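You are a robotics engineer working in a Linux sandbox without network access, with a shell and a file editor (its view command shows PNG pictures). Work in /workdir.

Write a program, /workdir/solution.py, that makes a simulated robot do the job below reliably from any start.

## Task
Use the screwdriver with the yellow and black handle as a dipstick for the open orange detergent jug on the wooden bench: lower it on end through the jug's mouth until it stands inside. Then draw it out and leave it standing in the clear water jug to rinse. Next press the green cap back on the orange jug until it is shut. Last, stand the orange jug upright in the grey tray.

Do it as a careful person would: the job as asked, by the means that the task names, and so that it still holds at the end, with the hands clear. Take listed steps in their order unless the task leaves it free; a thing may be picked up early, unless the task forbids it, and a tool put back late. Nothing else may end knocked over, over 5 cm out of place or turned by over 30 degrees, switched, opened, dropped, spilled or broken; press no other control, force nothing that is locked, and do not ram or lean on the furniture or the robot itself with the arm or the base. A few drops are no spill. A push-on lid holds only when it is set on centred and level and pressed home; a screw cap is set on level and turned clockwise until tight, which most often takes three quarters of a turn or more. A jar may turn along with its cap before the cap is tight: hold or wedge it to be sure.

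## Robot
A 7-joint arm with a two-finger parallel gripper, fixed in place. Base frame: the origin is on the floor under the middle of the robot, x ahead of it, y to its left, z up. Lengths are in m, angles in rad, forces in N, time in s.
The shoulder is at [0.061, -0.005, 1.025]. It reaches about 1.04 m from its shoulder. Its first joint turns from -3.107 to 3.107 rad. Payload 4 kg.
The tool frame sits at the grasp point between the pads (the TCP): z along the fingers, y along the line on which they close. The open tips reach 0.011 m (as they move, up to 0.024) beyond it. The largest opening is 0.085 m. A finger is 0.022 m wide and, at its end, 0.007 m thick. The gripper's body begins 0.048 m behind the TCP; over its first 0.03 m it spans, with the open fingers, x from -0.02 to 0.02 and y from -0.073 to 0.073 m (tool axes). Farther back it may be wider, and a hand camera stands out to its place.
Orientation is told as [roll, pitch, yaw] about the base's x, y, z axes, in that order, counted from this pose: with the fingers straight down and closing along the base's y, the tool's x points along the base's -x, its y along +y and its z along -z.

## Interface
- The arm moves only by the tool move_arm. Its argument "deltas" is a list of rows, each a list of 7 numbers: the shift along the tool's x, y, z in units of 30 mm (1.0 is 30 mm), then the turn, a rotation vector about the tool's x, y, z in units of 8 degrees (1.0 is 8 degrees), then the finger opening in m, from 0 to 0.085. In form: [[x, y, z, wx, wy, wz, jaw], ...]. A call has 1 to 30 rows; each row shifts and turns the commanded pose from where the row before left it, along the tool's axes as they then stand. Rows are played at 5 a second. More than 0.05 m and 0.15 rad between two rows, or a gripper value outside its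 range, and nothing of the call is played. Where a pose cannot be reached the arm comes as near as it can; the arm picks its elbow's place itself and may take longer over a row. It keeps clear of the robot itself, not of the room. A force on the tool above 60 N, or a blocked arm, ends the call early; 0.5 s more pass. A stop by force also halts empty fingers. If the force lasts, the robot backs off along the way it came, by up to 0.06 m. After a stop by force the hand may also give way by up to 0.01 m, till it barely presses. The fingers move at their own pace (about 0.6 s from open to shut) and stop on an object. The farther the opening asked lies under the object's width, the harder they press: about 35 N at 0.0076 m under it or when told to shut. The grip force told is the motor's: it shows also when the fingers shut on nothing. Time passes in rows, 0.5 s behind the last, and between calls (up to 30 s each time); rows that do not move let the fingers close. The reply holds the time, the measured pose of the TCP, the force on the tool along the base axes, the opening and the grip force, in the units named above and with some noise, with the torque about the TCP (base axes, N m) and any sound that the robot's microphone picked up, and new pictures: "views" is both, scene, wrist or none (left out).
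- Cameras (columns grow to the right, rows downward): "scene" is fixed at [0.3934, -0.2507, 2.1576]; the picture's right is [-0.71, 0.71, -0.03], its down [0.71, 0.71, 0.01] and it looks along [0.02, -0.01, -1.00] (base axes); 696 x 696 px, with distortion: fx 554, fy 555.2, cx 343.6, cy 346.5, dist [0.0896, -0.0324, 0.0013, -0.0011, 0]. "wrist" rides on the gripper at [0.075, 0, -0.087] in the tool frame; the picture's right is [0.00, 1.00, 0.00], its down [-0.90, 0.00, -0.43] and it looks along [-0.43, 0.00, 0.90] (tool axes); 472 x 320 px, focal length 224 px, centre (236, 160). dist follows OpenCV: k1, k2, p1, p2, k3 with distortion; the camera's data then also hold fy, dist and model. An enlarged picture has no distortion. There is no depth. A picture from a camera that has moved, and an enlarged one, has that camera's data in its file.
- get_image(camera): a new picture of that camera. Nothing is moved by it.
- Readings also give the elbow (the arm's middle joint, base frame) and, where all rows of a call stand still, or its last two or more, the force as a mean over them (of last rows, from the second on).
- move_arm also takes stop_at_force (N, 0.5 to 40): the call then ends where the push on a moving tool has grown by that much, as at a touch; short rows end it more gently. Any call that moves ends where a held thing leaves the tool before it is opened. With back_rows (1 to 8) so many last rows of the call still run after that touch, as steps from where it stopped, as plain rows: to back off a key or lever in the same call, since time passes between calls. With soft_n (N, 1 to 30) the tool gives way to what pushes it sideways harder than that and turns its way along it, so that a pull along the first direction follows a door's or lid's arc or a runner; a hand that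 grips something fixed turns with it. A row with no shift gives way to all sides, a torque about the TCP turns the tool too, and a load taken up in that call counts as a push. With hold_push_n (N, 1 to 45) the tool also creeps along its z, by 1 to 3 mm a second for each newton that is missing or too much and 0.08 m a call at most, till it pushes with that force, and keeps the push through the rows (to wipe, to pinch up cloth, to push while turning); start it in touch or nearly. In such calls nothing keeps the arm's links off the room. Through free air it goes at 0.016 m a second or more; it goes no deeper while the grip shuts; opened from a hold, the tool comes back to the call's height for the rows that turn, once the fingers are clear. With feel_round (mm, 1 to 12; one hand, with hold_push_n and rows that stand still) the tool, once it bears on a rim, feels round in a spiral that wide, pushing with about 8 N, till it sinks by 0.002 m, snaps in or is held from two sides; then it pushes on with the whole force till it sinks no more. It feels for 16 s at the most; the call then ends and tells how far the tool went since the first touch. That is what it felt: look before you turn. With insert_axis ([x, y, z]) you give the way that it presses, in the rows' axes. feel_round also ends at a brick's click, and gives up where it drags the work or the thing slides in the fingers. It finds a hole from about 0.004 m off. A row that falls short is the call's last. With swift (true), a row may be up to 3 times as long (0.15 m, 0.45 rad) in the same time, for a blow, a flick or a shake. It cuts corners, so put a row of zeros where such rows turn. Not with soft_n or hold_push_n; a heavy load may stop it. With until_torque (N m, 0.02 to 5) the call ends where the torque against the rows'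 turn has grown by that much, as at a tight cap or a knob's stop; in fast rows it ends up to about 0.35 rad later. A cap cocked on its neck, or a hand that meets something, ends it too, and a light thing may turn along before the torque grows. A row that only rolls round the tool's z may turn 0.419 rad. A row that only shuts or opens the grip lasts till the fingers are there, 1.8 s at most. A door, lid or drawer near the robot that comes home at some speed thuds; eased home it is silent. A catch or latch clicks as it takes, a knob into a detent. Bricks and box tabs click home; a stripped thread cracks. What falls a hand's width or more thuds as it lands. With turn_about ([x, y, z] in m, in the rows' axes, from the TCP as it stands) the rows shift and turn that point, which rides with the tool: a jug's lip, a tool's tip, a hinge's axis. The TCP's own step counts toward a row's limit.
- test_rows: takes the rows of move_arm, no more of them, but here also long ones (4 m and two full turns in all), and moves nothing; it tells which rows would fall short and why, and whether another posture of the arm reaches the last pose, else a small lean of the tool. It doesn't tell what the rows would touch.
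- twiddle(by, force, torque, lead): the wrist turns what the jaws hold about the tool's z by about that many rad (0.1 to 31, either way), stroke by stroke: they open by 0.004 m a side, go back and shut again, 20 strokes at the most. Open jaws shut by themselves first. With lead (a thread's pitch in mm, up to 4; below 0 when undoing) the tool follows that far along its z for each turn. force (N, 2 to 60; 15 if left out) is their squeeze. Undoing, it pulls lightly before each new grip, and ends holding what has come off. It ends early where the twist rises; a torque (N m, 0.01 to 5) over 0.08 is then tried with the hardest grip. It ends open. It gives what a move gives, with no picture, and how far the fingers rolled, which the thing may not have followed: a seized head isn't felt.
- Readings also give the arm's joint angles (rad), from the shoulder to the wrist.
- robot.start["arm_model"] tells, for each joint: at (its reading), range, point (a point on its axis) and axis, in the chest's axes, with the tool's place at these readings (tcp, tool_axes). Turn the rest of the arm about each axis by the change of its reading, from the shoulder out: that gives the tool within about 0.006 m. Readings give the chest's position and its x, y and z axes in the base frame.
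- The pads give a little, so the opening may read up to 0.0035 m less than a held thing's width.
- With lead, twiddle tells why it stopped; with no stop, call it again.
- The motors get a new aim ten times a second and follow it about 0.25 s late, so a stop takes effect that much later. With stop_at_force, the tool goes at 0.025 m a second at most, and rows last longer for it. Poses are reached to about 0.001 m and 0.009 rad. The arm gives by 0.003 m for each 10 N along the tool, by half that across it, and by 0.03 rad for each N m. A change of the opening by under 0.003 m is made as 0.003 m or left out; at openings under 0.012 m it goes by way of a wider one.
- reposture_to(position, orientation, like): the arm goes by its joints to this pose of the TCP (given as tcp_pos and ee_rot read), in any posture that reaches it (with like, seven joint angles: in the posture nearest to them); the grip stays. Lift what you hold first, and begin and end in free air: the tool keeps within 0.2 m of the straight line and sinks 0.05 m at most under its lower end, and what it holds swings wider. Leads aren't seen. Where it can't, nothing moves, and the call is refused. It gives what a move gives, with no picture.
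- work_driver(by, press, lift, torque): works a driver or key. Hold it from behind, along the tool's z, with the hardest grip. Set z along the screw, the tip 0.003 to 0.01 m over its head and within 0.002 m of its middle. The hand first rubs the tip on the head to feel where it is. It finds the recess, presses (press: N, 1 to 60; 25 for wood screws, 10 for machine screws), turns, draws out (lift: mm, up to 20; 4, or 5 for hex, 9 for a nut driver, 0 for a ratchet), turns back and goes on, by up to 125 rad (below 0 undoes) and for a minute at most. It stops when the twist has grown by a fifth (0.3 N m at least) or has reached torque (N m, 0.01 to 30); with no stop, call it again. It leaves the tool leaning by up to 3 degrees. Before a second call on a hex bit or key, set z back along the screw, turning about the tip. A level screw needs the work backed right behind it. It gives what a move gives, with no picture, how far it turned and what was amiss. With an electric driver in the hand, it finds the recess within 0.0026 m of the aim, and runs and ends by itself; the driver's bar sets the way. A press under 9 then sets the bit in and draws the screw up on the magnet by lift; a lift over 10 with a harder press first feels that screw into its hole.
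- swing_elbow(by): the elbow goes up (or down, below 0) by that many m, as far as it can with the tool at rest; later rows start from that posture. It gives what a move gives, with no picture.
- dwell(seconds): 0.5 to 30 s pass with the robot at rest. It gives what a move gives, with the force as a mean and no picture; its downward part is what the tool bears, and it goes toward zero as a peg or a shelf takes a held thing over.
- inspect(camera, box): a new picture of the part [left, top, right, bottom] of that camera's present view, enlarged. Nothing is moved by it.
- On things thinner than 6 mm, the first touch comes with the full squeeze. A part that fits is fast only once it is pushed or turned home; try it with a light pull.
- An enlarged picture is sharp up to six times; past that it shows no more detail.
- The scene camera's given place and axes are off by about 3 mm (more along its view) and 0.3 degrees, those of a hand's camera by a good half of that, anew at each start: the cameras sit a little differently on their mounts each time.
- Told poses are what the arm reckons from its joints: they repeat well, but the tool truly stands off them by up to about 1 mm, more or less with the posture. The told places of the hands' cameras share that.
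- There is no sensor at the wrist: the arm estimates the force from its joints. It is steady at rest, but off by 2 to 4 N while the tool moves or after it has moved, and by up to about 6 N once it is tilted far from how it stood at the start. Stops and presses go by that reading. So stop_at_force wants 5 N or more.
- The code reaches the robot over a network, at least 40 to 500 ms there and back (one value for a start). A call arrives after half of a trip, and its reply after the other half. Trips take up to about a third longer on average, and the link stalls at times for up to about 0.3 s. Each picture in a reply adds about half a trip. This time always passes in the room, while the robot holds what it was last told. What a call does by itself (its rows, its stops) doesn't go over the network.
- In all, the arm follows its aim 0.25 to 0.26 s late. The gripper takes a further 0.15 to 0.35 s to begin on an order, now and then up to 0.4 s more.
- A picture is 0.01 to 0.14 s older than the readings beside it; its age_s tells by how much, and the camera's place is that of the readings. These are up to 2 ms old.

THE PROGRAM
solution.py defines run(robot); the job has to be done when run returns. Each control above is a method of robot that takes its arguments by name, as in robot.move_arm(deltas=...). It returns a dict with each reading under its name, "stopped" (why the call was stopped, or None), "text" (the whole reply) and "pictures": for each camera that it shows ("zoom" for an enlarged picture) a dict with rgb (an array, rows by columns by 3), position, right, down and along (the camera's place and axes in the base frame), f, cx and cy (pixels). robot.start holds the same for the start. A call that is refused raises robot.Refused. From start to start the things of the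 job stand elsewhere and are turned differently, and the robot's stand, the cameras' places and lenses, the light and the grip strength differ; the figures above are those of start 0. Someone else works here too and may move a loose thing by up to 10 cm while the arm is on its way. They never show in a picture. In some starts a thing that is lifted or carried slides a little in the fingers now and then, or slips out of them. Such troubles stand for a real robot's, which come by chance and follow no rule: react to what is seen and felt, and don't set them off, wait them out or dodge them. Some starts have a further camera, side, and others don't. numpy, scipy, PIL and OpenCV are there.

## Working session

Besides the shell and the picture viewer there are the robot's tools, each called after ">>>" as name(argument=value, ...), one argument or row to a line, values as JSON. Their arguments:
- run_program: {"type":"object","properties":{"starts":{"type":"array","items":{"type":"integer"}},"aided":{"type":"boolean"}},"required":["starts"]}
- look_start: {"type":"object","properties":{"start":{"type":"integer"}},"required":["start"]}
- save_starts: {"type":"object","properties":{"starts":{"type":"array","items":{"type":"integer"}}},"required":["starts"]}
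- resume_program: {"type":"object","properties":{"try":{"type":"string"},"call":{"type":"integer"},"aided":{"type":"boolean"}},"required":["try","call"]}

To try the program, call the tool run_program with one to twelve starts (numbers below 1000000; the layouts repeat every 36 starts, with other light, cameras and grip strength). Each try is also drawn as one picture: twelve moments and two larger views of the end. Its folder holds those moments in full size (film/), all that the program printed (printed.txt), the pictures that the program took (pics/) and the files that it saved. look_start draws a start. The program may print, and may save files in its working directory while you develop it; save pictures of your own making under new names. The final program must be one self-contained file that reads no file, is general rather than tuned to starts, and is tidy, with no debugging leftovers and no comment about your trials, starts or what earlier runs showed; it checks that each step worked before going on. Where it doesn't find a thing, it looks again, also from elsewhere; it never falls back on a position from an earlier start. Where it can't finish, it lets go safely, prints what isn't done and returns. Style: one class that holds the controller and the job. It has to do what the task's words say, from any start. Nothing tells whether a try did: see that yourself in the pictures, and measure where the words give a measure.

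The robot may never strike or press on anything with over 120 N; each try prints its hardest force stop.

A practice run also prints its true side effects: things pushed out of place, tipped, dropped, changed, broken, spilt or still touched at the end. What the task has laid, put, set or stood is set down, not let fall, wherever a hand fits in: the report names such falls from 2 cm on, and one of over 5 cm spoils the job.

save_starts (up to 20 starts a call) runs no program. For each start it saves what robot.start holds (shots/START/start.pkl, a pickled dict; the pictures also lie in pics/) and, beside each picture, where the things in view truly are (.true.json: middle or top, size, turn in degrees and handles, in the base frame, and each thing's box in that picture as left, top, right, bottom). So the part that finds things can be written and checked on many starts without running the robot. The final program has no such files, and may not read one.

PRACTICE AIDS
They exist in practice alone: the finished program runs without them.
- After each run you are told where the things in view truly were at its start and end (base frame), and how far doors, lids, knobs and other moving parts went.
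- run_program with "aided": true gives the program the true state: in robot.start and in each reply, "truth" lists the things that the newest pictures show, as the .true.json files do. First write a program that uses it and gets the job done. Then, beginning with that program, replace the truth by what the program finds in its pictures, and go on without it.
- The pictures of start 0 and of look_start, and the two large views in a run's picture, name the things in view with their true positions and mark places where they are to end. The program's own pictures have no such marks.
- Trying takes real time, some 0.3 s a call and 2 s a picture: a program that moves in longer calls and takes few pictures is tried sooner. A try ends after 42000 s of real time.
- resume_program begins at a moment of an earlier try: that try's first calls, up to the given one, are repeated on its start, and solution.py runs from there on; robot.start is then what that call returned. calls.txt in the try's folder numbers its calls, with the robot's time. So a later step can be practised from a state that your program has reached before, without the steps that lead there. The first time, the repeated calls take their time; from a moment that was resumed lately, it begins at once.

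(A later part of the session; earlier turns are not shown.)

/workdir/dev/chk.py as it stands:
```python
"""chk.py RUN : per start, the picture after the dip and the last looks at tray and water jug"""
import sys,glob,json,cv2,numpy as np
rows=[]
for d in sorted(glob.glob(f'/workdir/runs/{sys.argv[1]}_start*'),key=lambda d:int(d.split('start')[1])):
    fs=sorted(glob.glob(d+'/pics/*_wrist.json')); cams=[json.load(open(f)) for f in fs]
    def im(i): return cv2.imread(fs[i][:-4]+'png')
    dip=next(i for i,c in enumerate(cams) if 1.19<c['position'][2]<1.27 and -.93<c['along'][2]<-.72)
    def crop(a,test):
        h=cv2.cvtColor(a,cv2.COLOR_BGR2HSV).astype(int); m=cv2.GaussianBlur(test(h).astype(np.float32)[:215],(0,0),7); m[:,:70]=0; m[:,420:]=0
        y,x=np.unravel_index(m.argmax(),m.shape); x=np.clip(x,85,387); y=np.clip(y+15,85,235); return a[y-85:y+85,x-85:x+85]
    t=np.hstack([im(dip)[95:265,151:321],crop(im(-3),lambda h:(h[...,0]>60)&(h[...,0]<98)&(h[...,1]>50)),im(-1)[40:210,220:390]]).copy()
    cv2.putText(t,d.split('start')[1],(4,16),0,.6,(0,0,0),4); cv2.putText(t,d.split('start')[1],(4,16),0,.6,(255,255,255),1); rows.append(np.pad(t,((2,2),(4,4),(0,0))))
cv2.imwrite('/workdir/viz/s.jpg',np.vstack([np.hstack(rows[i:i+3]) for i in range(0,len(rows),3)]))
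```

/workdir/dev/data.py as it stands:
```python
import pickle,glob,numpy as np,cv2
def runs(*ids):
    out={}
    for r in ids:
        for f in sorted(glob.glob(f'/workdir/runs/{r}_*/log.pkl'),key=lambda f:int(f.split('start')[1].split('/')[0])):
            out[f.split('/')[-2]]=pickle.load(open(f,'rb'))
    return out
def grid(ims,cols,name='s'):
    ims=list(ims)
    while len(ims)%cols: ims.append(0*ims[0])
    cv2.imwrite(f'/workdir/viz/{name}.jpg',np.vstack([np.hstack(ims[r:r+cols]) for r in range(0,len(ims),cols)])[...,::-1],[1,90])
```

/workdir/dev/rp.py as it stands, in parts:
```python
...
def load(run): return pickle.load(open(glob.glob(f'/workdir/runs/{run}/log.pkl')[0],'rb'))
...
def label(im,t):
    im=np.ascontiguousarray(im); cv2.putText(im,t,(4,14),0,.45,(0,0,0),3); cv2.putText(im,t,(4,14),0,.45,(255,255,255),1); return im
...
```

View /workdir/viz/s.jpg

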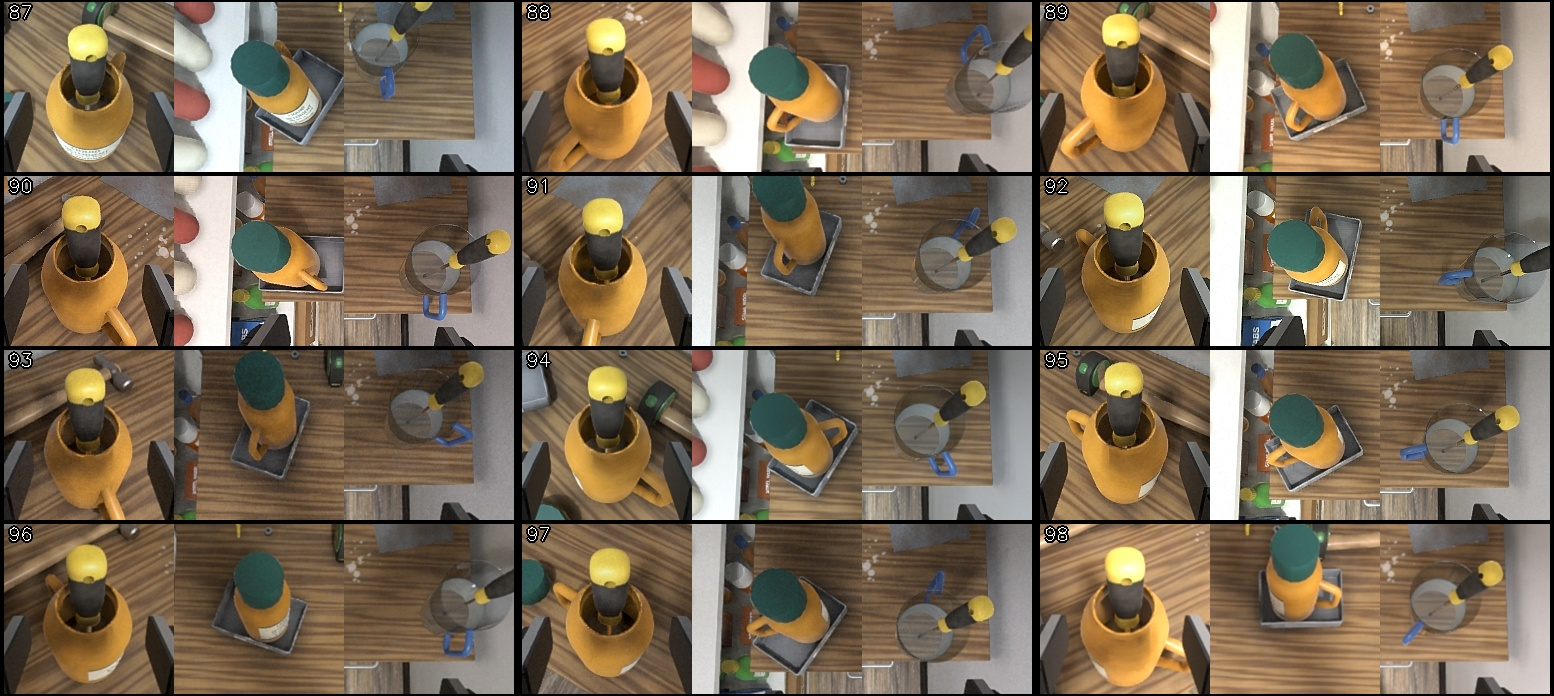

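>>> run_program(
  starts=[99,100,101,102,103,104,105,106,107,108,109,110],
  aided=false,
)

```text
start 99: the program ran to its end; ended at 287 s after 141 calls; force stops 0; side effects: none; picture: runs/030_start99/film.png
truly, at the start (base frame, m): flat screwdriver middle [0.332, -0.568, 0.895], turned 140.0 degrees; detergent jug middle [0.522, -0.441, 0.962], turned -135.0 degrees; water jug middle [0.155, -0.679, 0.955], turned 124.0 degrees; odds and ends tray middle [0.742, -0.15, 0.895], turned -88.0 degrees; detergent jug cap middle [0.46, -0.317, 0.899], turned 135.0 degrees
truly, at the end (base frame, m): flat screwdriver middle [0.155, -0.717, 0.989], turned 78.0 degrees; detergent jug middle [0.732, -0.155, 0.966], turned -110.0 degrees; water jug middle [0.155, -0.679, 0.955], turned 124.0 degrees; odds and ends tray middle [0.742, -0.15, 0.895], turned -88.0 degrees
truly, parts that move: machine bolts drawer slides from 0 (shut) to 105 (open) mm: 0 at the start, 0 to 0 on the way, 0 at the end; wire nuts drawer slides from 0 (shut) to 105 (open) mm: 0 at the start, 0 to 0 on the way, 0 at the end; hex nuts drawer slides from 0 (shut) to 105 (open) mm: 0 at the start, 0 to 0 on the way, 0 at the end; tap seals drawer slides from 0 (shut) to 105 (open) mm: 0 at the start, 0 to 0 on the way, 0 at the end; long screws drawer slides from 0 (shut) to 105 (open) mm: 0 at the start, 0 to 0 on the way, 0 at the end; felt pads drawer slides from 0 (shut) to 105 (open) mm: -0 at the start, -0 to -0 on the way, -0 at the end; cable clips drawer slides from 0 (shut) to 105 (open) mm: -0 at the start, -0 to -0 on the way, -0 at the end; wall plugs drawer slides from 0 (shut) to 105 (open) mm: -0 at the start, -0 to -0 on the way, -0 at the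 end
Trouble: the fingers missed the screwdriver

start 100: the program ran to its end; ended at 276 s after 131 calls; force stops 0; side effects: none; picture: runs/030_start100/film.png
truly, at the start (base frame, m): flat screwdriver middle [0.202, -0.561, 0.895], turned -135.0 degrees; detergent jug middle [0.512, -0.434, 0.962], turned 25.0 degrees; water jug middle [0.063, -0.697, 0.955], turned 140.0 degrees; odds and ends tray middle [0.69, -0.089, 0.895], turned 96.0 degrees; detergent jug cap middle [0.457, -0.321, 0.899], turned 135.0 degrees
truly, at the end (base frame, m): flat screwdriver middle [0.071, -0.734, 0.989], turned 62.0 degrees; detergent jug middle [0.701, -0.082, 0.966], turned 66.0 degrees; water jug middle [0.063, -0.698, 0.955], turned 140.0 degrees; odds and ends tray middle [0.69, -0.089, 0.895], turned 96.0 degrees
truly, parts that move: wall plugs drawer slides from 0 (shut) to 105 (open) mm: -0 at the start, -0 to -0 on the way, -0 at the end; hose washers drawer slides from 0 (shut) to 105 (open) mm: 0 at the start, 0 to 0 on the way, 0 at the end; sandpaper drawer slides from 0 (shut) to 320 (open) mm: 0 at the start, 0 to 0 on the way, 0 at the end; end caps drawer slides from 0 (shut) to 105 (open) mm: 0 at the start, 0 to 0 on the way, 0 at the end; brass screws drawer slides from 0 (shut) to 105 (open) mm: 0 at the start, 0 to 0 on the way, 0 at the end; eye screws drawer slides from 0 (shut) to 105 (open) mm: 0 at the start, 0 to 0 on the way, 0 at the end; flat washers drawer slides from 0 (shut) to 105 (open) mm: 0 at the start, 0 to 0 on the way, 0 at the end; shelf pins drawer slides from 0 (shut) to 105 (open) mm: 0 at the start, 0 to 0 on the way, 0 at the end
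Trouble: the cap and the orange jug slipped from the fingers

start 101: the program ran to its end; ended at 451 s after 188 calls; force stops 0; side effects: odds tray was pushed out of place; picture: runs/030_start101/film.png
truly, at the start (base frame, m): flat screwdriver middle [0.424, -0.287, 0.895], turned -165.0 degrees; detergent jug middle [0.485, -0.46, 0.962], turned -141.0 degrees; water jug middle [0.212, -0.655, 0.955], turned -130.0 degrees; odds and ends tray middle [0.688, -0.077, 0.895], turned 132.0 degrees
truly, at the end (base frame, m): flat screwdriver middle [0.221, -0.661, 0.988], turned 73.0 degrees; detergent jug middle [0.75, 0.006, 0.966], turned -63.0 degrees; water jug middle [0.212, -0.655, 0.955], turned -130.0 degrees; odds and ends tray middle [0.75, 0.017, 0.895], turned 137.0 degrees
truly, parts that move: hex nuts drawer slides from 0 (shut) to 105 (open) mm: -0 at the start, -0 to -0 on the way, -0 at the end; wall plugs drawer slides from 0 (shut) to 105 (open) mm: -0 at the start, -0 to -0 on the way, -0 at the end; hose washers drawer slides from 0 (shut) to 105 (open) mm: 0 at the start, 0 to 0 on the way, 0 at the end; driver drawer slides from 0 (shut) to 320 (open) mm: 0 at the start, 0 to 0 on the way, 0 at the end; end caps drawer slides from 0 (shut) to 105 (open) mm: 0 at the start, 0 to 0 on the way, 0 at the end; spacers drawer slides from 0 (shut) to 105 (open) mm: -0 at the start, -0 to -0 on the way, -0 at the end; eye screws drawer slides from 0 (shut) to 105 (open) mm: 0 at the start, 0 to 0 on the way, 0 at the end; brass screws drawer slides from 0 (shut) to 105 (open) mm: 0 at the start, 0 to 0 on the way, 0 at the end
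Trouble: the cap slipped from the fingers
Trouble: the load met something on its way down
Trouble: the load met something on its way down
Trouble: the load met something on its way down
Trouble: the cap and the orange jug slipped from the fingers

start 102: the program ran to its end; ended at 340 s after 150 calls; force stops 0; side effects: none; picture: runs/030_start102/film.png
truly, at the start (base frame, m): flat screwdriver middle [0.211, -0.624, 0.895], turned -135.0 degrees; detergent jug middle [0.381, -0.519, 0.962], turned -68.0 degrees; water jug middle [0.066, -0.77, 0.955], turned 150.0 degrees; odds and ends tray middle [0.619, -0.233, 0.895], turned -73.0 degrees
truly, at the end (base frame, m): flat screwdriver middle [0.078, -0.804, 0.988], turned 93.0 degrees; detergent jug middle [0.624, -0.236, 0.966], turned -63.0 degrees; water jug middle [0.067, -0.77, 0.955], turned 149.0 degrees; odds and ends tray middle [0.619, -0.233, 0.895], turned -73.0 degrees
truly, parts that move: sandpaper drawer slides from 0 (shut) to 320 (open) mm: 0 at the start, 0 to 0 on the way, 0 at the end; end caps drawer slides from 0 (shut) to 105 (open) mm: 0 at the start, 0 to 0 on the way, 0 at the end; brass screws drawer slides from 0 (shut) to 105 (open) mm: 0 at the start, 0 to 0 on the way, 0 at the end; eye screws drawer slides from 0 (shut) to 105 (open) mm: 0 at the start, 0 to 0 on the way, 0 at the end; spacers drawer slides from 0 (shut) to 105 (open) mm: -0 at the start, -0 to -0 on the way, -0 at the end; hose washers drawer slides from 0 (shut) to 105 (open) mm: 0 at the start, 0 to 0 on the way, 0 at the end; wall plugs drawer slides from 0 (shut) to 105 (open) mm: -0 at the start, -0 to -0 on the way, -0 at the end; shelf pins drawer slides from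 0 (shut) to 105 (open) mm: 0 at the start, 0 to 0 on the way, 0 at the end
Trouble: the cap and the orange jug slipped from the fingers

start 103: the program ran to its end; ended at 281 s after 132 calls; force stops 0; side effects: none; picture: runs/030_start103/film.png
truly, at the start (base frame, m): flat screwdriver middle [0.316, -0.507, 0.895], turned -88.0 degrees; detergent jug middle [0.447, -0.383, 0.962], turned -40.0 degrees; water jug middle [0.134, -0.673, 0.955], turned 163.0 degrees; odds and ends tray middle [0.65, -0.115, 0.895], turned 105.0 degrees
truly, at the end (base frame, m): flat screwdriver middle [0.145, -0.701, 0.988], turned 65.0 degrees; detergent jug middle [0.659, -0.119, 0.966], turned -52.0 degrees; water jug middle [0.134, -0.675, 0.955], turned 163.0 degrees; odds and ends tray middle [0.65, -0.115, 0.895], turned 105.0 degrees
truly, parts that move: hex nuts drawer slides from 0 (shut) to 105 (open) mm: 0 at the start, 0 to 0 on the way, 0 at the end; tap seals drawer slides from 0 (shut) to 105 (open) mm: 0 at the start, 0 to 0 on the way, 0 at the end; wall plugs drawer slides from 0 (shut) to 105 (open) mm: -0 at the start, -0 to -0 on the way, -0 at the end; hose washers drawer slides from 0 (shut) to 105 (open) mm: 0 at the start, 0 to 0 on the way, 0 at the end; sandpaper drawer slides from 0 (shut) to 320 (open) mm: 0 at the start, 0 to 0 on the way, 0 at the end; end caps drawer slides from 0 (shut) to 105 (open) mm: 0 at the start, 0 to 0 on the way, 0 at the end; brass screws drawer slides from 0 (shut) to 105 (open) mm: 0 at the start, 0 to 0 on the way, 0 at the end; driver drawer slides from 0 (shut) to 320 (open) mm: 0 at the start, 0 to 0 on the way, 0 at the end

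start 104: the program ran to its end; ended at 244 s after 116 calls; force stops 0; side effects: none; picture: runs/030_start104/film.png
truly, at the start (base frame, m): flat screwdriver middle [0.279, -0.468, 0.895], turned -116.0 degrees; detergent jug middle [0.427, -0.514, 0.962], turned -127.0 degrees; water jug middle [0.144, -0.619, 0.955], turned -41.0 degrees; odds and ends tray middle [0.745, -0.214, 0.895], turned -137.0 degrees; detergent jug cap middle [0.48, -0.298, 0.899], turned 135.0 degrees
truly, at the end (base frame, m): flat screwdriver middle [0.12, -0.626, 0.988], turned 65.0 degrees; detergent jug middle [0.74, -0.216, 0.966], turned -137.0 degrees; water jug middle [0.144, -0.619, 0.955], turned -41.0 degrees; odds and ends tray middle [0.745, -0.214, 0.895], turned -137.0 degrees
truly, parts that move: hex nuts drawer slides from 0 (shut) to 105 (open) mm: 0 at the start, 0 to 0 on the way, 0 at the end; tap seals drawer slides from 0 (shut) to 105 (open) mm: 0 at the start, 0 to 0 on the way, 0 at the end; machine bolts drawer slides from 0 (shut) to 105 (open) mm: 0 at the start, 0 to 0 on the way, 0 at the end; wire nuts drawer slides from 0 (shut) to 105 (open) mm: 0 at the start, 0 to 0 on the way, 0 at the end; flat washers drawer slides from 0 (shut) to 105 (open) mm: 0 at the start, 0 to 0 on the way, 0 at the end; shelf pins drawer slides from 0 (shut) to 105 (open) mm: 0 at the start, 0 to 0 on the way, 0 at the end; wall plugs drawer slides from 0 (shut) to 105 (open) mm: -0 at the start, -0 to -0 on the way, -0 at the end; hose washers drawer slides from 0 (shut) to 105 (open) mm: 0 at the start, 0 to 0 on the way, 0 at the end

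start 105: the program ran to its end; ended at 328 s after 157 calls; force stops 0; side effects: none; picture: runs/030_start105/film.png
truly, at the start (base frame, m): flat screwdriver middle [0.213, -0.472, 0.895], turned 122.0 degrees; detergent jug middle [0.351, -0.391, 0.962], turned -68.0 degrees; water jug middle [0.032, -0.643, 0.955], turned 7.0 degrees; odds and ends tray middle [0.629, -0.208, 0.895], turned -34.0 degrees; detergent jug cap middle [0.445, -0.204, 0.899], turned 135.0 degrees; shelf pin middle [0.653, -0.458, 1.213], turned -144.0 degrees; flat washer middle [0.651, -0.461, 1.28], turned -144.0 degrees; tap seal middle [0.706, -0.406, 1.211], turned -139.0 degrees; hose washer middle [0.598, -0.513, 1.211], turned -139.0 degrees; hex nut middle [0.71, -0.402, 1.283], turned -142.0 degrees; wall plug middle [0.596, -0.515, 1.284], turned -127.0 degrees
truly, at the end (base frame, m): flat screwdriver middle [-0.004, -0.662, 0.988], turned 56.0 degrees; detergent jug middle [0.632, -0.214, 0.966], turned -50.0 degrees; water jug middle [0.032, -0.643, 0.955], turned 7.0 degrees; odds and ends tray middle [0.629, -0.208, 0.895], turned -34.0 degrees
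truly, parts that move: machine bolts drawer slides from 0 (shut) to 105 (open) mm: 0 at the start, 0 to 0 on the way, 0 at the end; wire nuts drawer slides from 0 (shut) to 105 (open) mm: 0 at the start, 0 to 0 on the way, 0 at the end; hex nuts drawer slides from 0 (shut) to 105 (open) mm: -0 at the start, -0 to -0 on the way, -0 at the end; tap seals drawer slides from 0 (shut) to 105 (open) mm: 0 at the start, 0 to 0 on the way, 0 at the end; wall plugs drawer slides from 0 (shut) to 105 (open) mm: -0 at the start, -0 to -0 on the way, -0 at the end; hose washers drawer slides from 0 (shut) to 105 (open) mm: 0 at the start, 0 to 0 on the way, 0 at the end; brass screws drawer slides from 0 (shut) to 105 (open) mm: 0 at the start, 0 to 0 on the way, 0 at the end; flat washers drawer slides from 0 (shut) to 105 (open) mm: 0 at the start, 0 to 0 on the way, 0 at the end
Trouble: the hand met something on its way

start 106: the program ran to its end; ended at 268 s after 125 calls; force stops 0; side effects: none; picture: runs/030_start106/film.png
truly, at the start (base frame, m): flat screwdriver middle [0.308, -0.377, 0.895], turned 46.0 degrees; detergent jug middle [0.441, -0.419, 0.962], turned 109.0 degrees; water jug middle [0.237, -0.622, 0.955], turned -52.0 degrees; odds and ends tray middle [0.723, -0.154, 0.895], turned 51.0 degrees; detergent jug cap middle [0.511, -0.2, 0.899], turned 135.0 degrees
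truly, at the end (base frame, m): flat screwdriver middle [0.218, -0.626, 0.988], turned 73.0 degrees; detergent jug middle [0.713, -0.143, 0.966], turned 87.0 degrees; water jug middle [0.237, -0.622, 0.955], turned -52.0 degrees; odds and ends tray middle [0.723, -0.154, 0.895], turned 51.0 degrees
truly, parts that move: hex nuts drawer slides from 0 (shut) to 105 (open) mm: -0 at the start, -0 to -0 on the way, -0 at the end; wall plugs drawer slides from 0 (shut) to 105 (open) mm: -0 at the start, -0 to -0 on the way, -0 at the end; hose washers drawer slides from 0 (shut) to 105 (open) mm: 0 at the start, 0 to 0 on the way, 0 at the end; sandpaper drawer slides from 0 (shut) to 320 (open) mm: 0 at the start, 0 to 0 on the way, 0 at the end; end caps drawer slides from 0 (shut) to 105 (open) mm: 0 at the start, 0 to 0 on the way, 0 at the end; brass screws drawer slides from 0 (shut) to 105 (open) mm: 0 at the start, 0 to 0 on the way, 0 at the end; driver drawer slides from 0 (shut) to 320 (open) mm: 0 at the start, 0 to 0 on the way, 0 at the end; flat washers drawer slides from 0 (shut) to 105 (open) mm: 0 at the start, 0 to 0 on the way, 0 at the end

start 107: the program ran to its end; ended at 292 s after 131 calls; force stops 0; side effects: none; picture: runs/030_start107/film.png
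truly, at the start (base frame, m): flat screwdriver middle [0.341, -0.371, 0.895], turned -114.0 degrees; detergent jug middle [0.434, -0.485, 0.962], turned -104.0 degrees; water jug middle [0.138, -0.664, 0.955], turned -83.0 degrees; odds and ends tray middle [0.707, -0.048, 0.895], turned 92.0 degrees
truly, at the end (base frame, m): flat screwdriver middle [0.123, -0.66, 0.988], turned 66.0 degrees; detergent jug middle [0.707, -0.057, 0.966], turned -90.0 degrees; water jug middle [0.138, -0.664, 0.955], turned -83.0 degrees; odds and ends tray middle [0.707, -0.048, 0.895], turned 92.0 degrees
truly, parts that move: hex nuts drawer slides from 0 (shut) to 105 (open) mm: 0 at the start, 0 to 0 on the way, 0 at the end; tap seals drawer slides from 0 (shut) to 105 (open) mm: 0 at the start, 0 to 0 on the way, 0 at the end; machine bolts drawer slides from 0 (shut) to 105 (open) mm: 0 at the start, 0 to 0 on the way, 0 at the end; wire nuts drawer slides from 0 (shut) to 105 (open) mm: 0 at the start, 0 to 0 on the way, 0 at the end; flat washers drawer slides from 0 (shut) to 105 (open) mm: 0 at the start, 0 to 0 on the way, 0 at the end; shelf pins drawer slides from 0 (shut) to 105 (open) mm: 0 at the start, 0 to 0 on the way, 0 at the end; bumpers drawer slides from 0 (shut) to 105 (open) mm: -0 at the start, -0 to -0 on the way, -0 at the end; wall plugs drawer slides from 0 (shut) to 105 (open) mm: -0 at the start, -0 to -0 on the way, -0 at the end
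Trouble: the cap slipped from the fingers

start 108: the program ran to its end; ended at 481 s after 193 calls; force stops 0; side effects: jug/cap tipped; picture: runs/030_start108/film.png
truly, at the start (base frame, m): flat screwdriver middle [0.313, -0.471, 0.895], turned 82.0 degrees; detergent jug middle [0.555, -0.378, 0.962], turned 146.0 degrees; water jug middle [0.133, -0.602, 0.955], turned -110.0 degrees; odds and ends tray middle [0.788, -0.132, 0.895], turned 145.0 degrees; pillar candle middle [0.674, 0.267, 0.98], turned -45.0 degrees
truly, at the end (base frame, m): flat screwdriver middle [0.131, -0.603, 0.989], turned 67.0 degrees; detergent jug middle [0.684, -0.233, 0.962], turned 118.0 degrees; water jug middle [0.133, -0.602, 0.955], turned -110.0 degrees; odds and ends tray middle [0.805, -0.106, 0.895], turned 145.0 degrees; detergent jug cap middle [0.744, -0.204, 0.915], turned 120.0 degrees; tape measure middle [0.758, -0.388, 0.913], turned 135.0 degrees; pillar candle middle [0.896, 0.044, 0.98], turned -45.0 degrees; pillar candle middle [0.822, 0.118, 0.98], turned -45.0 degrees; pillar candle middle [0.971, -0.03, 0.98], turned -45.0 degrees; pillar candle middle [0.748, 0.193, 0.98], turned -45.0 degrees; pillar candle middle [1.045, -0.104, 0.98], turned -45.0 degrees; freezer bags box middle [0.865, 0.052, 1.355], turned -44.0 degrees; pillar candle middle [0.988, 0.136, 0.98], turned -45.0 degrees; pillar candle middle [0.674, 0.267, 0.98], turned -45.0 degrees; pillar candle middle [0.914, 0.21, 0.98], turned -45.0 degrees; pillar candle middle [1.062, 0.062, 0.98], turned -45.0 degrees
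truly, parts that move: sandpaper drawer slides from 0 (shut) to 320 (open) mm: 0 at the start, 0 to 0 on the way, 0 at the end; brass screws drawer slides from 0 (shut) to 105 (open) mm: 0 at the start, 0 to 0 on the way, 0 at the end; end caps drawer slides from 0 (shut) to 105 (open) mm: 0 at the start, 0 to 0 on the way, 0 at the end; flat washers drawer slides from 0 (shut) to 105 (open) mm: 0 at the start, 0 to 0 on the way, 0 at the end; shelf pins drawer slides from 0 (shut) to 105 (open) mm: 0 at the start, 0 to 0 on the way, 0 at the end; wall plugs drawer slides from 0 (shut) to 105 (open) mm: -0 at the start, -0 to -0 on the way, -0 at the end; hose washers drawer slides from 0 (shut) to 105 (open) mm: 0 at the start, 0 to 0 on the way, 0 at the end; hex nuts drawer slides from 0 (shut) to 105 (open) mm: 0 at the start, 0 to 0 on the way, 0 at the end
Trouble: the load found nothing to stand on
Trouble: the hand met something on its way
Trouble: the hand met something on its way
Trouble: the hand met something on its way
Trouble: no pose of the arm has room
Trouble: no pose of the arm has room
Trouble: no pose of the arm has room
Trouble: no pose of the arm has room
Trouble: no pose of the arm has room
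Not done: pressing the cap shut
Not done: standing the orange jug in the tray

start 109: the program ran to its end; ended at 246 s after 117 calls; force stops 0; side effects: none; picture: runs/030_start109/film.png
truly, at the start (base frame, m): flat screwdriver middle [0.168, -0.503, 0.895], turned -116.0 degrees; detergent jug middle [0.359, -0.505, 0.962], turned 43.0 degrees; water jug middle [0.016, -0.717, 0.955], turned 135.0 degrees; odds and ends tray middle [0.545, -0.173, 0.895], turned -91.0 degrees; detergent jug cap middle [0.392, -0.315, 0.899], turned 135.0 degrees; hose washer middle [0.563, -0.549, 1.211], turned -139.0 degrees; flat washer middle [0.615, -0.496, 1.28], turned -144.0 degrees; wall plugs drawer middle [0.581, -0.568, 1.294], slid to -0.0 (shut 0.0, open 0.105); hose washers drawer middle [0.581, -0.568, 1.224], slid to 0.0 (shut 0.0, open 0.105); eye screw middle [0.619, -0.493, 1.141], turned -144.0 degrees; hex nut middle [0.674, -0.437, 1.283], turned -142.0 degrees; tap seal middle [0.671, -0.441, 1.211], turned -139.0 degrees; flat washers drawer middle [0.636, -0.513, 1.294], slid to 0.0 (shut 0.0, open 0.105); shelf pins drawer middle [0.636, -0.513, 1.224], slid to 0.0 (shut 0.0, open 0.105)
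truly, at the end (base frame, m): flat screwdriver middle [0.018, -0.752, 0.988], turned 55.0 degrees; detergent jug middle [0.542, -0.168, 0.966], turned 92.0 degrees; water jug middle [0.015, -0.718, 0.955], turned 134.0 degrees; odds and ends tray middle [0.545, -0.173, 0.895], turned -91.0 degrees
truly, parts that move: wall plugs drawer slides from 0 (shut) to 105 (open) mm: -0 at the start, -0 to -0 on the way, -0 at the end; hose washers drawer slides from 0 (shut) to 105 (open) mm: 0 at the start, 0 to 0 on the way, 0 at the end; flat washers drawer slides from 0 (shut) to 105 (open) mm: 0 at the start, 0 to 0 on the way, 0 at the end; shelf pins drawer slides from 0 (shut) to 105 (open) mm: 0 at the start, 0 to 0 on the way, 0 at the end; machine bolts drawer slides from 0 (shut) to 105 (open) mm: 0 at the start, 0 to 0 on the way, 0 at the end; wire nuts drawer slides from 0 (shut) to 105 (open) mm: 0 at the start, 0 to 0 on the way, 0 at the end; long screws drawer slides from 0 (shut) to 105 (open) mm: 0 at the start, 0 to 0 on the way, 0 at the end; felt pads drawer slides from 0 (shut) to 105 (open) mm: -0 at the start, -0 to -0 on the way, -0 at the end

start 110: the program ran to its end; ended at 284 s after 114 calls; force stops 0; side effects: none; picture: runs/030_start110/film.png
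truly, at the start (base frame, m): flat screwdriver middle [0.377, -0.545, 0.895], turned -90.0 degrees; detergent jug middle [0.508, -0.344, 0.962], turned -137.0 degrees; water jug middle [0.149, -0.668, 0.955], turned -106.0 degrees; odds and ends tray middle [0.757, -0.192, 0.895], turned -82.0 degrees; detergent jug cap middle [0.564, -0.214, 0.899], turned 135.0 degrees
truly, at the end (base frame, m): flat screwdriver middle [0.149, -0.667, 0.987], turned 71.0 degrees; detergent jug middle [0.749, -0.198, 0.966], turned -103.0 degrees; water jug middle [0.149, -0.668, 0.955], turned -106.0 degrees; odds and ends tray middle [0.757, -0.192, 0.895], turned -82.0 degrees
truly, parts that move: wall plugs drawer slides from 0 (shut) to 105 (open) mm: -0 at the start, -0 to -0 on the way, -0 at the end; hose washers drawer slides from 0 (shut) to 105 (open) mm: 0 at the start, 0 to 0 on the way, 0 at the end; brass screws drawer slides from 0 (shut) to 105 (open) mm: 0 at the start, 0 to 0 on the way, 0 at the end; end caps drawer slides from 0 (shut) to 105 (open) mm: 0 at the start, 0 to 0 on the way, 0 at the end; sandpaper drawer slides from 0 (shut) to 320 (open) mm: 0 at the start, 0 to 0 on the way, 0 at the end; spacers drawer slides from 0 (shut) to 105 (open) mm: -0 at the start, -0 to -0 on the way, -0 at the end; driver drawer slides from 0 (shut) to 320 (open) mm: 0 at the start, 0 to 0 on the way, 0 at the end; flat washers drawer slides from 0 (shut) to 105 (open) mm: 0 at the start, 0 to 0 on the way, 0 at the end
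```

```bash
cd /workdir; cp dev/sol.py dev/sol_v6.py; for k in 101 108; do ls runs/030_start$k/pics/*wrist.png | xargs -n1 basename | cut -c1-3 | tr '\n' ' '; echo; done
```

```text
000 004 006 009 012 016 021 026 029 040 044 052 056 059 070 073 078 081 090 092 098 100 104 107 111 113 123 125 140 143 145 147 153 170 172 174 177 179 181 190 192 194 200 202 204 210 217 221 225 
000 008 010 015 018 023 036 040 045 049 052 063 067 075 079 081 092 095 098 102 105 107 117 119 134 137 139 142 146 159 162 165 168 171 173 175 178 182 184 187 190 194 196 201 204 208 211 213 215 219 222 226 230 
```

View /workdir/runs/030_start108/film.png

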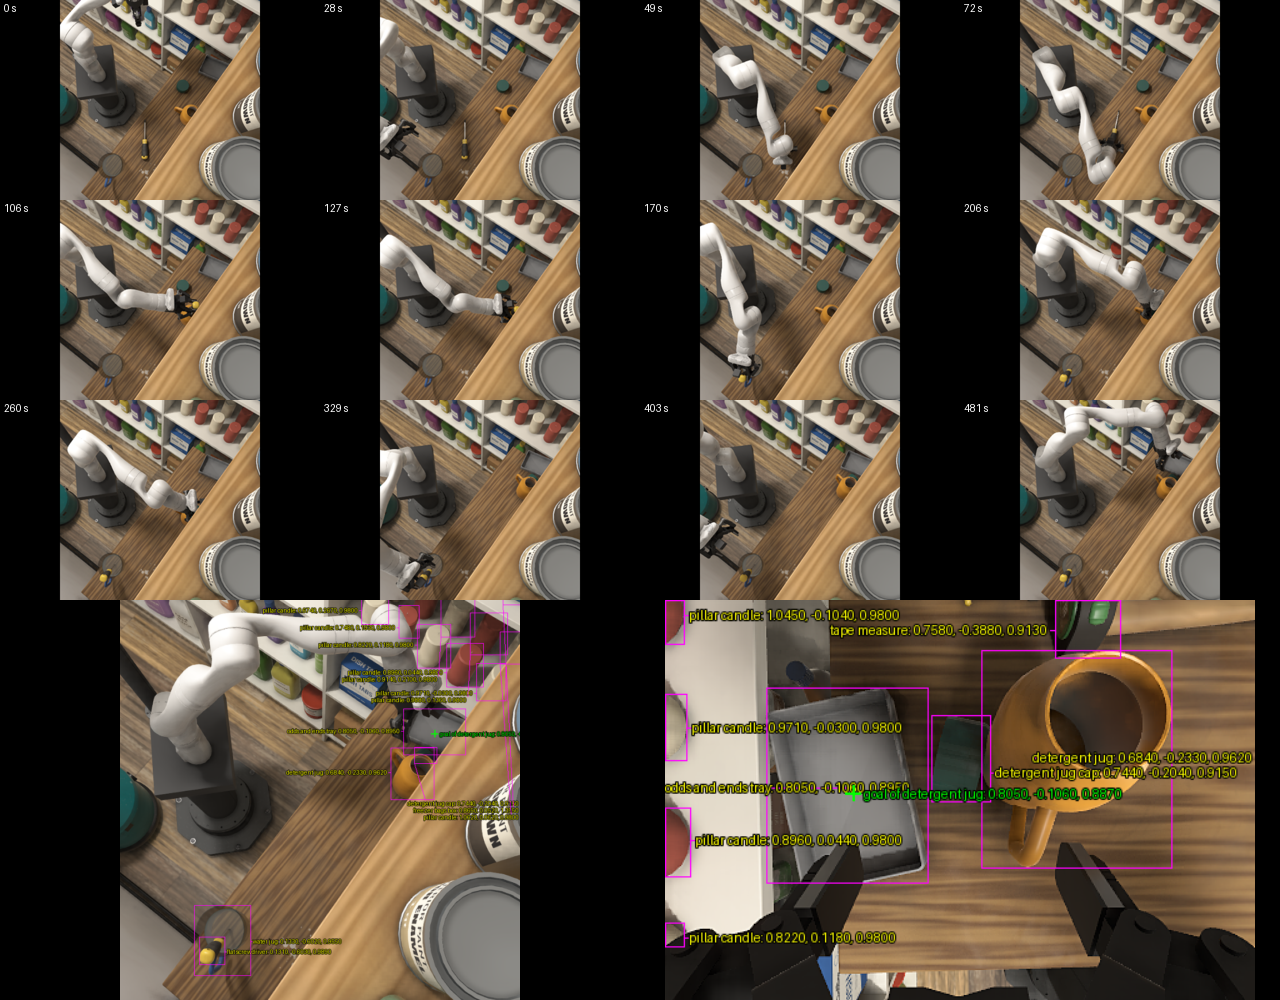

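```bash
cd /workdir/dev; cat > mp.py <<'EOF'
"""mp.py COLS run n,n,.. : montage of a run's own wrist pictures"""
import sys,cv2,json,numpy as np
from rp import label,grid
ims=[]
for n in sys.argv[3].split(','):
    f=f'/workdir/runs/{sys.argv[2]}/pics/{int(n):03d}_wrist'; c=json.load(open(f+'.json'))
    ims.append(label(cv2.imread(f+'.png')[...,::-1],n+' cam '+str(np.round(c['position'],3))))
grid(ims,int(sys.argv[1]))
EOF
timeout 60 python mp.py 3 030_start108 119,134,139,142,146,162; cat ../runs/030_start108/pics/146_wrist.json | head -c 600; sed -n 104,130p ../runs/030_start108/calls.txt | tr '\n' ';'
```

```text
{"position": [0.5907, -0.391, 1.2087], "right": [-0.1267, -0.992, 0.0008], "down": [-0.981, 0.1252, -0.1484], "along": [0.1472, -0.0196, -0.989], "f": 224.5, "cx": 236.0, "cy": 160.0, "age_s": 0.128}104 243.0 s move_arm;105 244.8 s move_arm;106 245.9 s move_arm;107 250.1 s move_arm;108 251.6 s swing_elbow;109 252.7 s move_arm;110 256.5 s move_arm;111 257.5 s move_arm;112 260.2 s move_arm;113 261.3 s move_arm;114 265.0 s move_arm;115 267.1 s move_arm;116 269.9 s move_arm;117 270.9 s move_arm;118 278.2 s move_arm;119 284.2 s move_arm;120 288.8 s move_arm;121 291.8 s move_arm;122 295.1 s move_arm;123 296.5 s move_arm;124 298.0 s move_arm;125 302.7 s move_arm;126 303.7 s move_arm;127 306.7 s move_arm;128 307.8 s move_arm;129 310.7 s move_arm;130 311.8 s move_arm;
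```

View /workdir/viz/s.jpg

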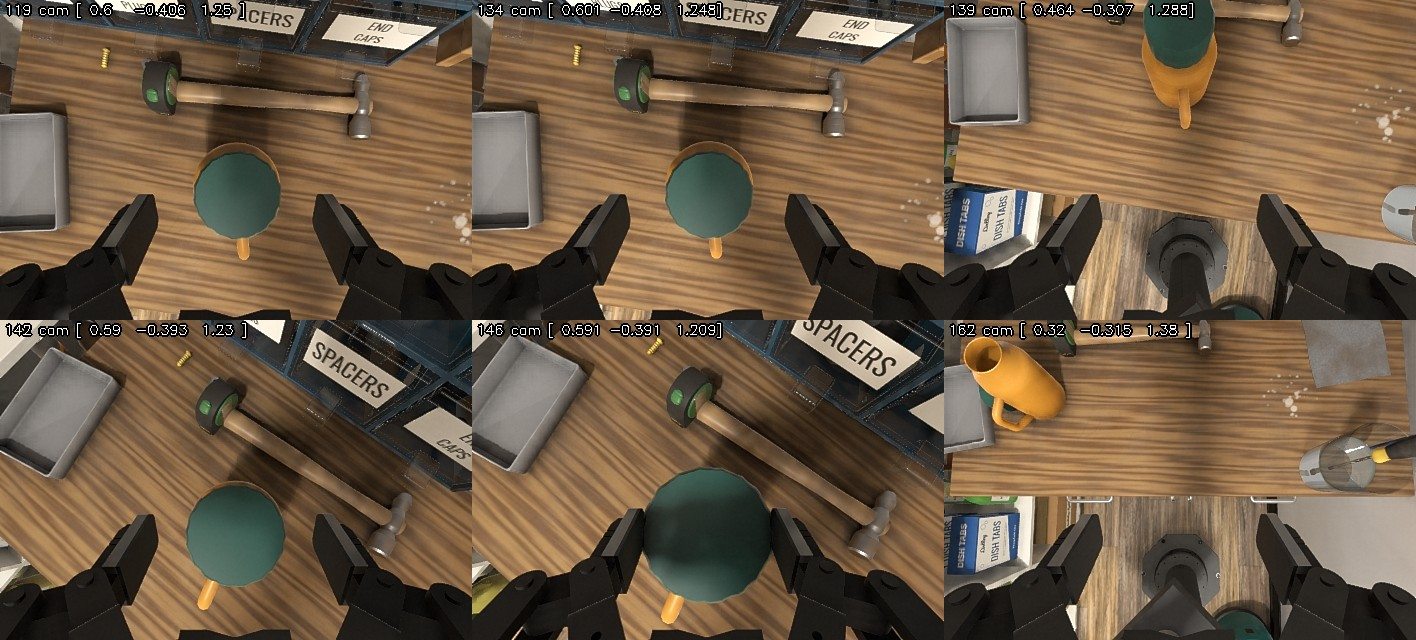

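```bash
cd /workdir; sed -n 88,104p runs/030_start108/calls.txt | tr '\n' ';'; cat > solution.py <<'EOF'
def run(robot):
    r=robot.start
    print(' | '.join(l for l in r['text'].splitlines() if any(k in l for k in('heard','stop','tcp_pos','ee_rot','force','grip','time'))))
    r=robot.move_arm(deltas=[[0]*6+[0.0]],views='both')
    for o in r['truth']:
        if 'deterg' in o['name'] or 'tray' in o['name']: print(o['name'],o['centre'],o['yaw'],o['tilt'])
EOF
```

```text
88 218.8 s move_arm;89 220.2 s move_arm;90 222.3 s move_arm;91 223.3 s move_arm;92 224.7 s move_arm;93 225.7 s move_arm;94 228.0 s move_arm;95 232.4 s move_arm;96 233.5 s move_arm;97 234.6 s move_arm;98 235.6 s move_arm;99 236.7 s move_arm;100 237.9 s move_arm;101 238.9 s move_arm;102 239.9 s move_arm;103 241.0 s move_arm;104 243.0 s move_arm;
```

>>> resume_program(
  try="030_start108",
  call=118,
  aided=true,
)

```text
start 108: the program ran to its end; ended at 280 s after 1 calls; force stops 0; side effects: jug/cap is still touched; picture: runs/031_start108/film.png
truly, at the start (base frame, m): flat screwdriver middle [0.313, -0.471, 0.895], turned 82.0 degrees; detergent jug middle [0.555, -0.378, 0.962], turned 146.0 degrees; water jug middle [0.133, -0.602, 0.955], turned -110.0 degrees; odds and ends tray middle [0.788, -0.132, 0.895], turned 145.0 degrees; pillar candle middle [0.674, 0.267, 0.98], turned -45.0 degrees
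truly, at the end (base frame, m): flat screwdriver middle [0.131, -0.603, 0.989], turned 67.0 degrees; detergent jug middle [0.733, -0.181, 0.962], turned 122.0 degrees; water jug middle [0.133, -0.602, 0.955], turned -110.0 degrees; odds and ends tray middle [0.805, -0.106, 0.895], turned 146.0 degrees; detergent jug cap middle [0.804, -0.14, 1.071], turned 115.0 degrees; carriage bolt middle [0.91, -0.273, 1.076], turned -126.0 degrees; carriage bolts drawer middle [0.928, -0.293, 1.084], slid to -0.0 (shut 0.0, open 0.105); lock nuts drawer middle [0.872, -0.348, 1.084], slid to 0.0 (shut 0.0, open 0.105); pillar candle middle [0.971, -0.03, 0.98], turned -45.0 degrees; pillar candle middle [0.896, 0.044, 0.98], turned -45.0 degrees; pillar candle middle [1.045, -0.104, 0.98], turned -45.0 degrees; pillar candle middle [0.822, 0.118, 0.98], turned -45.0 degrees; stray wall plug middle [0.863, -0.339, 0.885], turned 135.0 degrees; tape measure middle [0.758, -0.388, 0.913], turned 135.0 degrees; stray hex nut middle [0.813, -0.389, 0.884], turned 135.0 degrees; freezer bags box middle [0.865, 0.052, 1.355], turned -44.0 degrees
truly, parts that move: sandpaper drawer slides from 0 (shut) to 320 (open) mm: 0 at the start, 0 to 0 on the way, 0 at the end; driver drawer slides from 0 (shut) to 320 (open) mm: 0 at the start, 0 to 0 on the way, 0 at the end; carriage bolts drawer slides from 0 (shut) to 105 (open) mm: -0 at the start, -0 to -0 on the way, -0 at the end; lock nuts drawer slides from 0 (shut) to 105 (open) mm: 0 at the start, 0 to 0 on the way, 0 at the end
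time_s: 278.2 | tcp_pos: [0.8, -0.1398, 1.096] | ee_rot: [0.005, 0.602, 2.937] | ft_force: [-1.7, -0.9, -0.4] | grip_width: 0.0713 | grasp_force: 36.7 | heard: pop
detergent jug [0.733, -0.181, 0.962] 122.0 0
odds and ends tray [0.805, -0.106, 0.895] 146.0 0
detergent jug cap [0.804, -0.14, 1.071] 115.0 0
stray wall plug [0.863, -0.339, 0.885] 135.0 0
stray hex nut [0.813, -0.389, 0.884] 135.0 0
```

```bash
cd /workdir/dev; timeout 60 python mp.py 3 030_start101 147,153,170,174,181,190,194,210,217; sed -n 118,188p ../runs/030_start101/calls.txt | awk '{printf "%s:%s%s ",$1,$2,($4=="move_arm"?"":substr($4,1,2))}'
```

```text
118:266.3 119:267.3 120:270.9 121:272.8 122:275.6 123:281.2 124:282.1 125:287.4 126:290.3 127:293.7 128:301.6 129:302.9 130:305.8 131:309.2 132:311.9 133:313.3 134:314.8 135:319.3 136:320.4 137:323.2 138:324.2 139:327.4 140:328.4 141:331.2 142:332.2 143:341.6 144:342.6 145:346.4 146:347.4 147:350.0 148:351.0 149:354.7 150:356.6 151:358.8 152:361.0 153:365.7 154:366.7 155:368.7 156:369.8 157:372.5 158:373.5 159:377.3 160:379.2 161:389.6 162:391.4 163:392.4 164:393.5 165:394.5 166:398.2 167:399.3 168:401.9 169:402.9 170:406.6 171:408.7 172:410.9 173:414.2 174:415.2 175:420.3 176:425.4 177:426.9 178:428.2 179:429.2 180:432.1 181:433.1 182:436.0 183:437.9sw 184:439.0 185:441.8 186:443.6sw 187:449.9re 188:450.9 
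```

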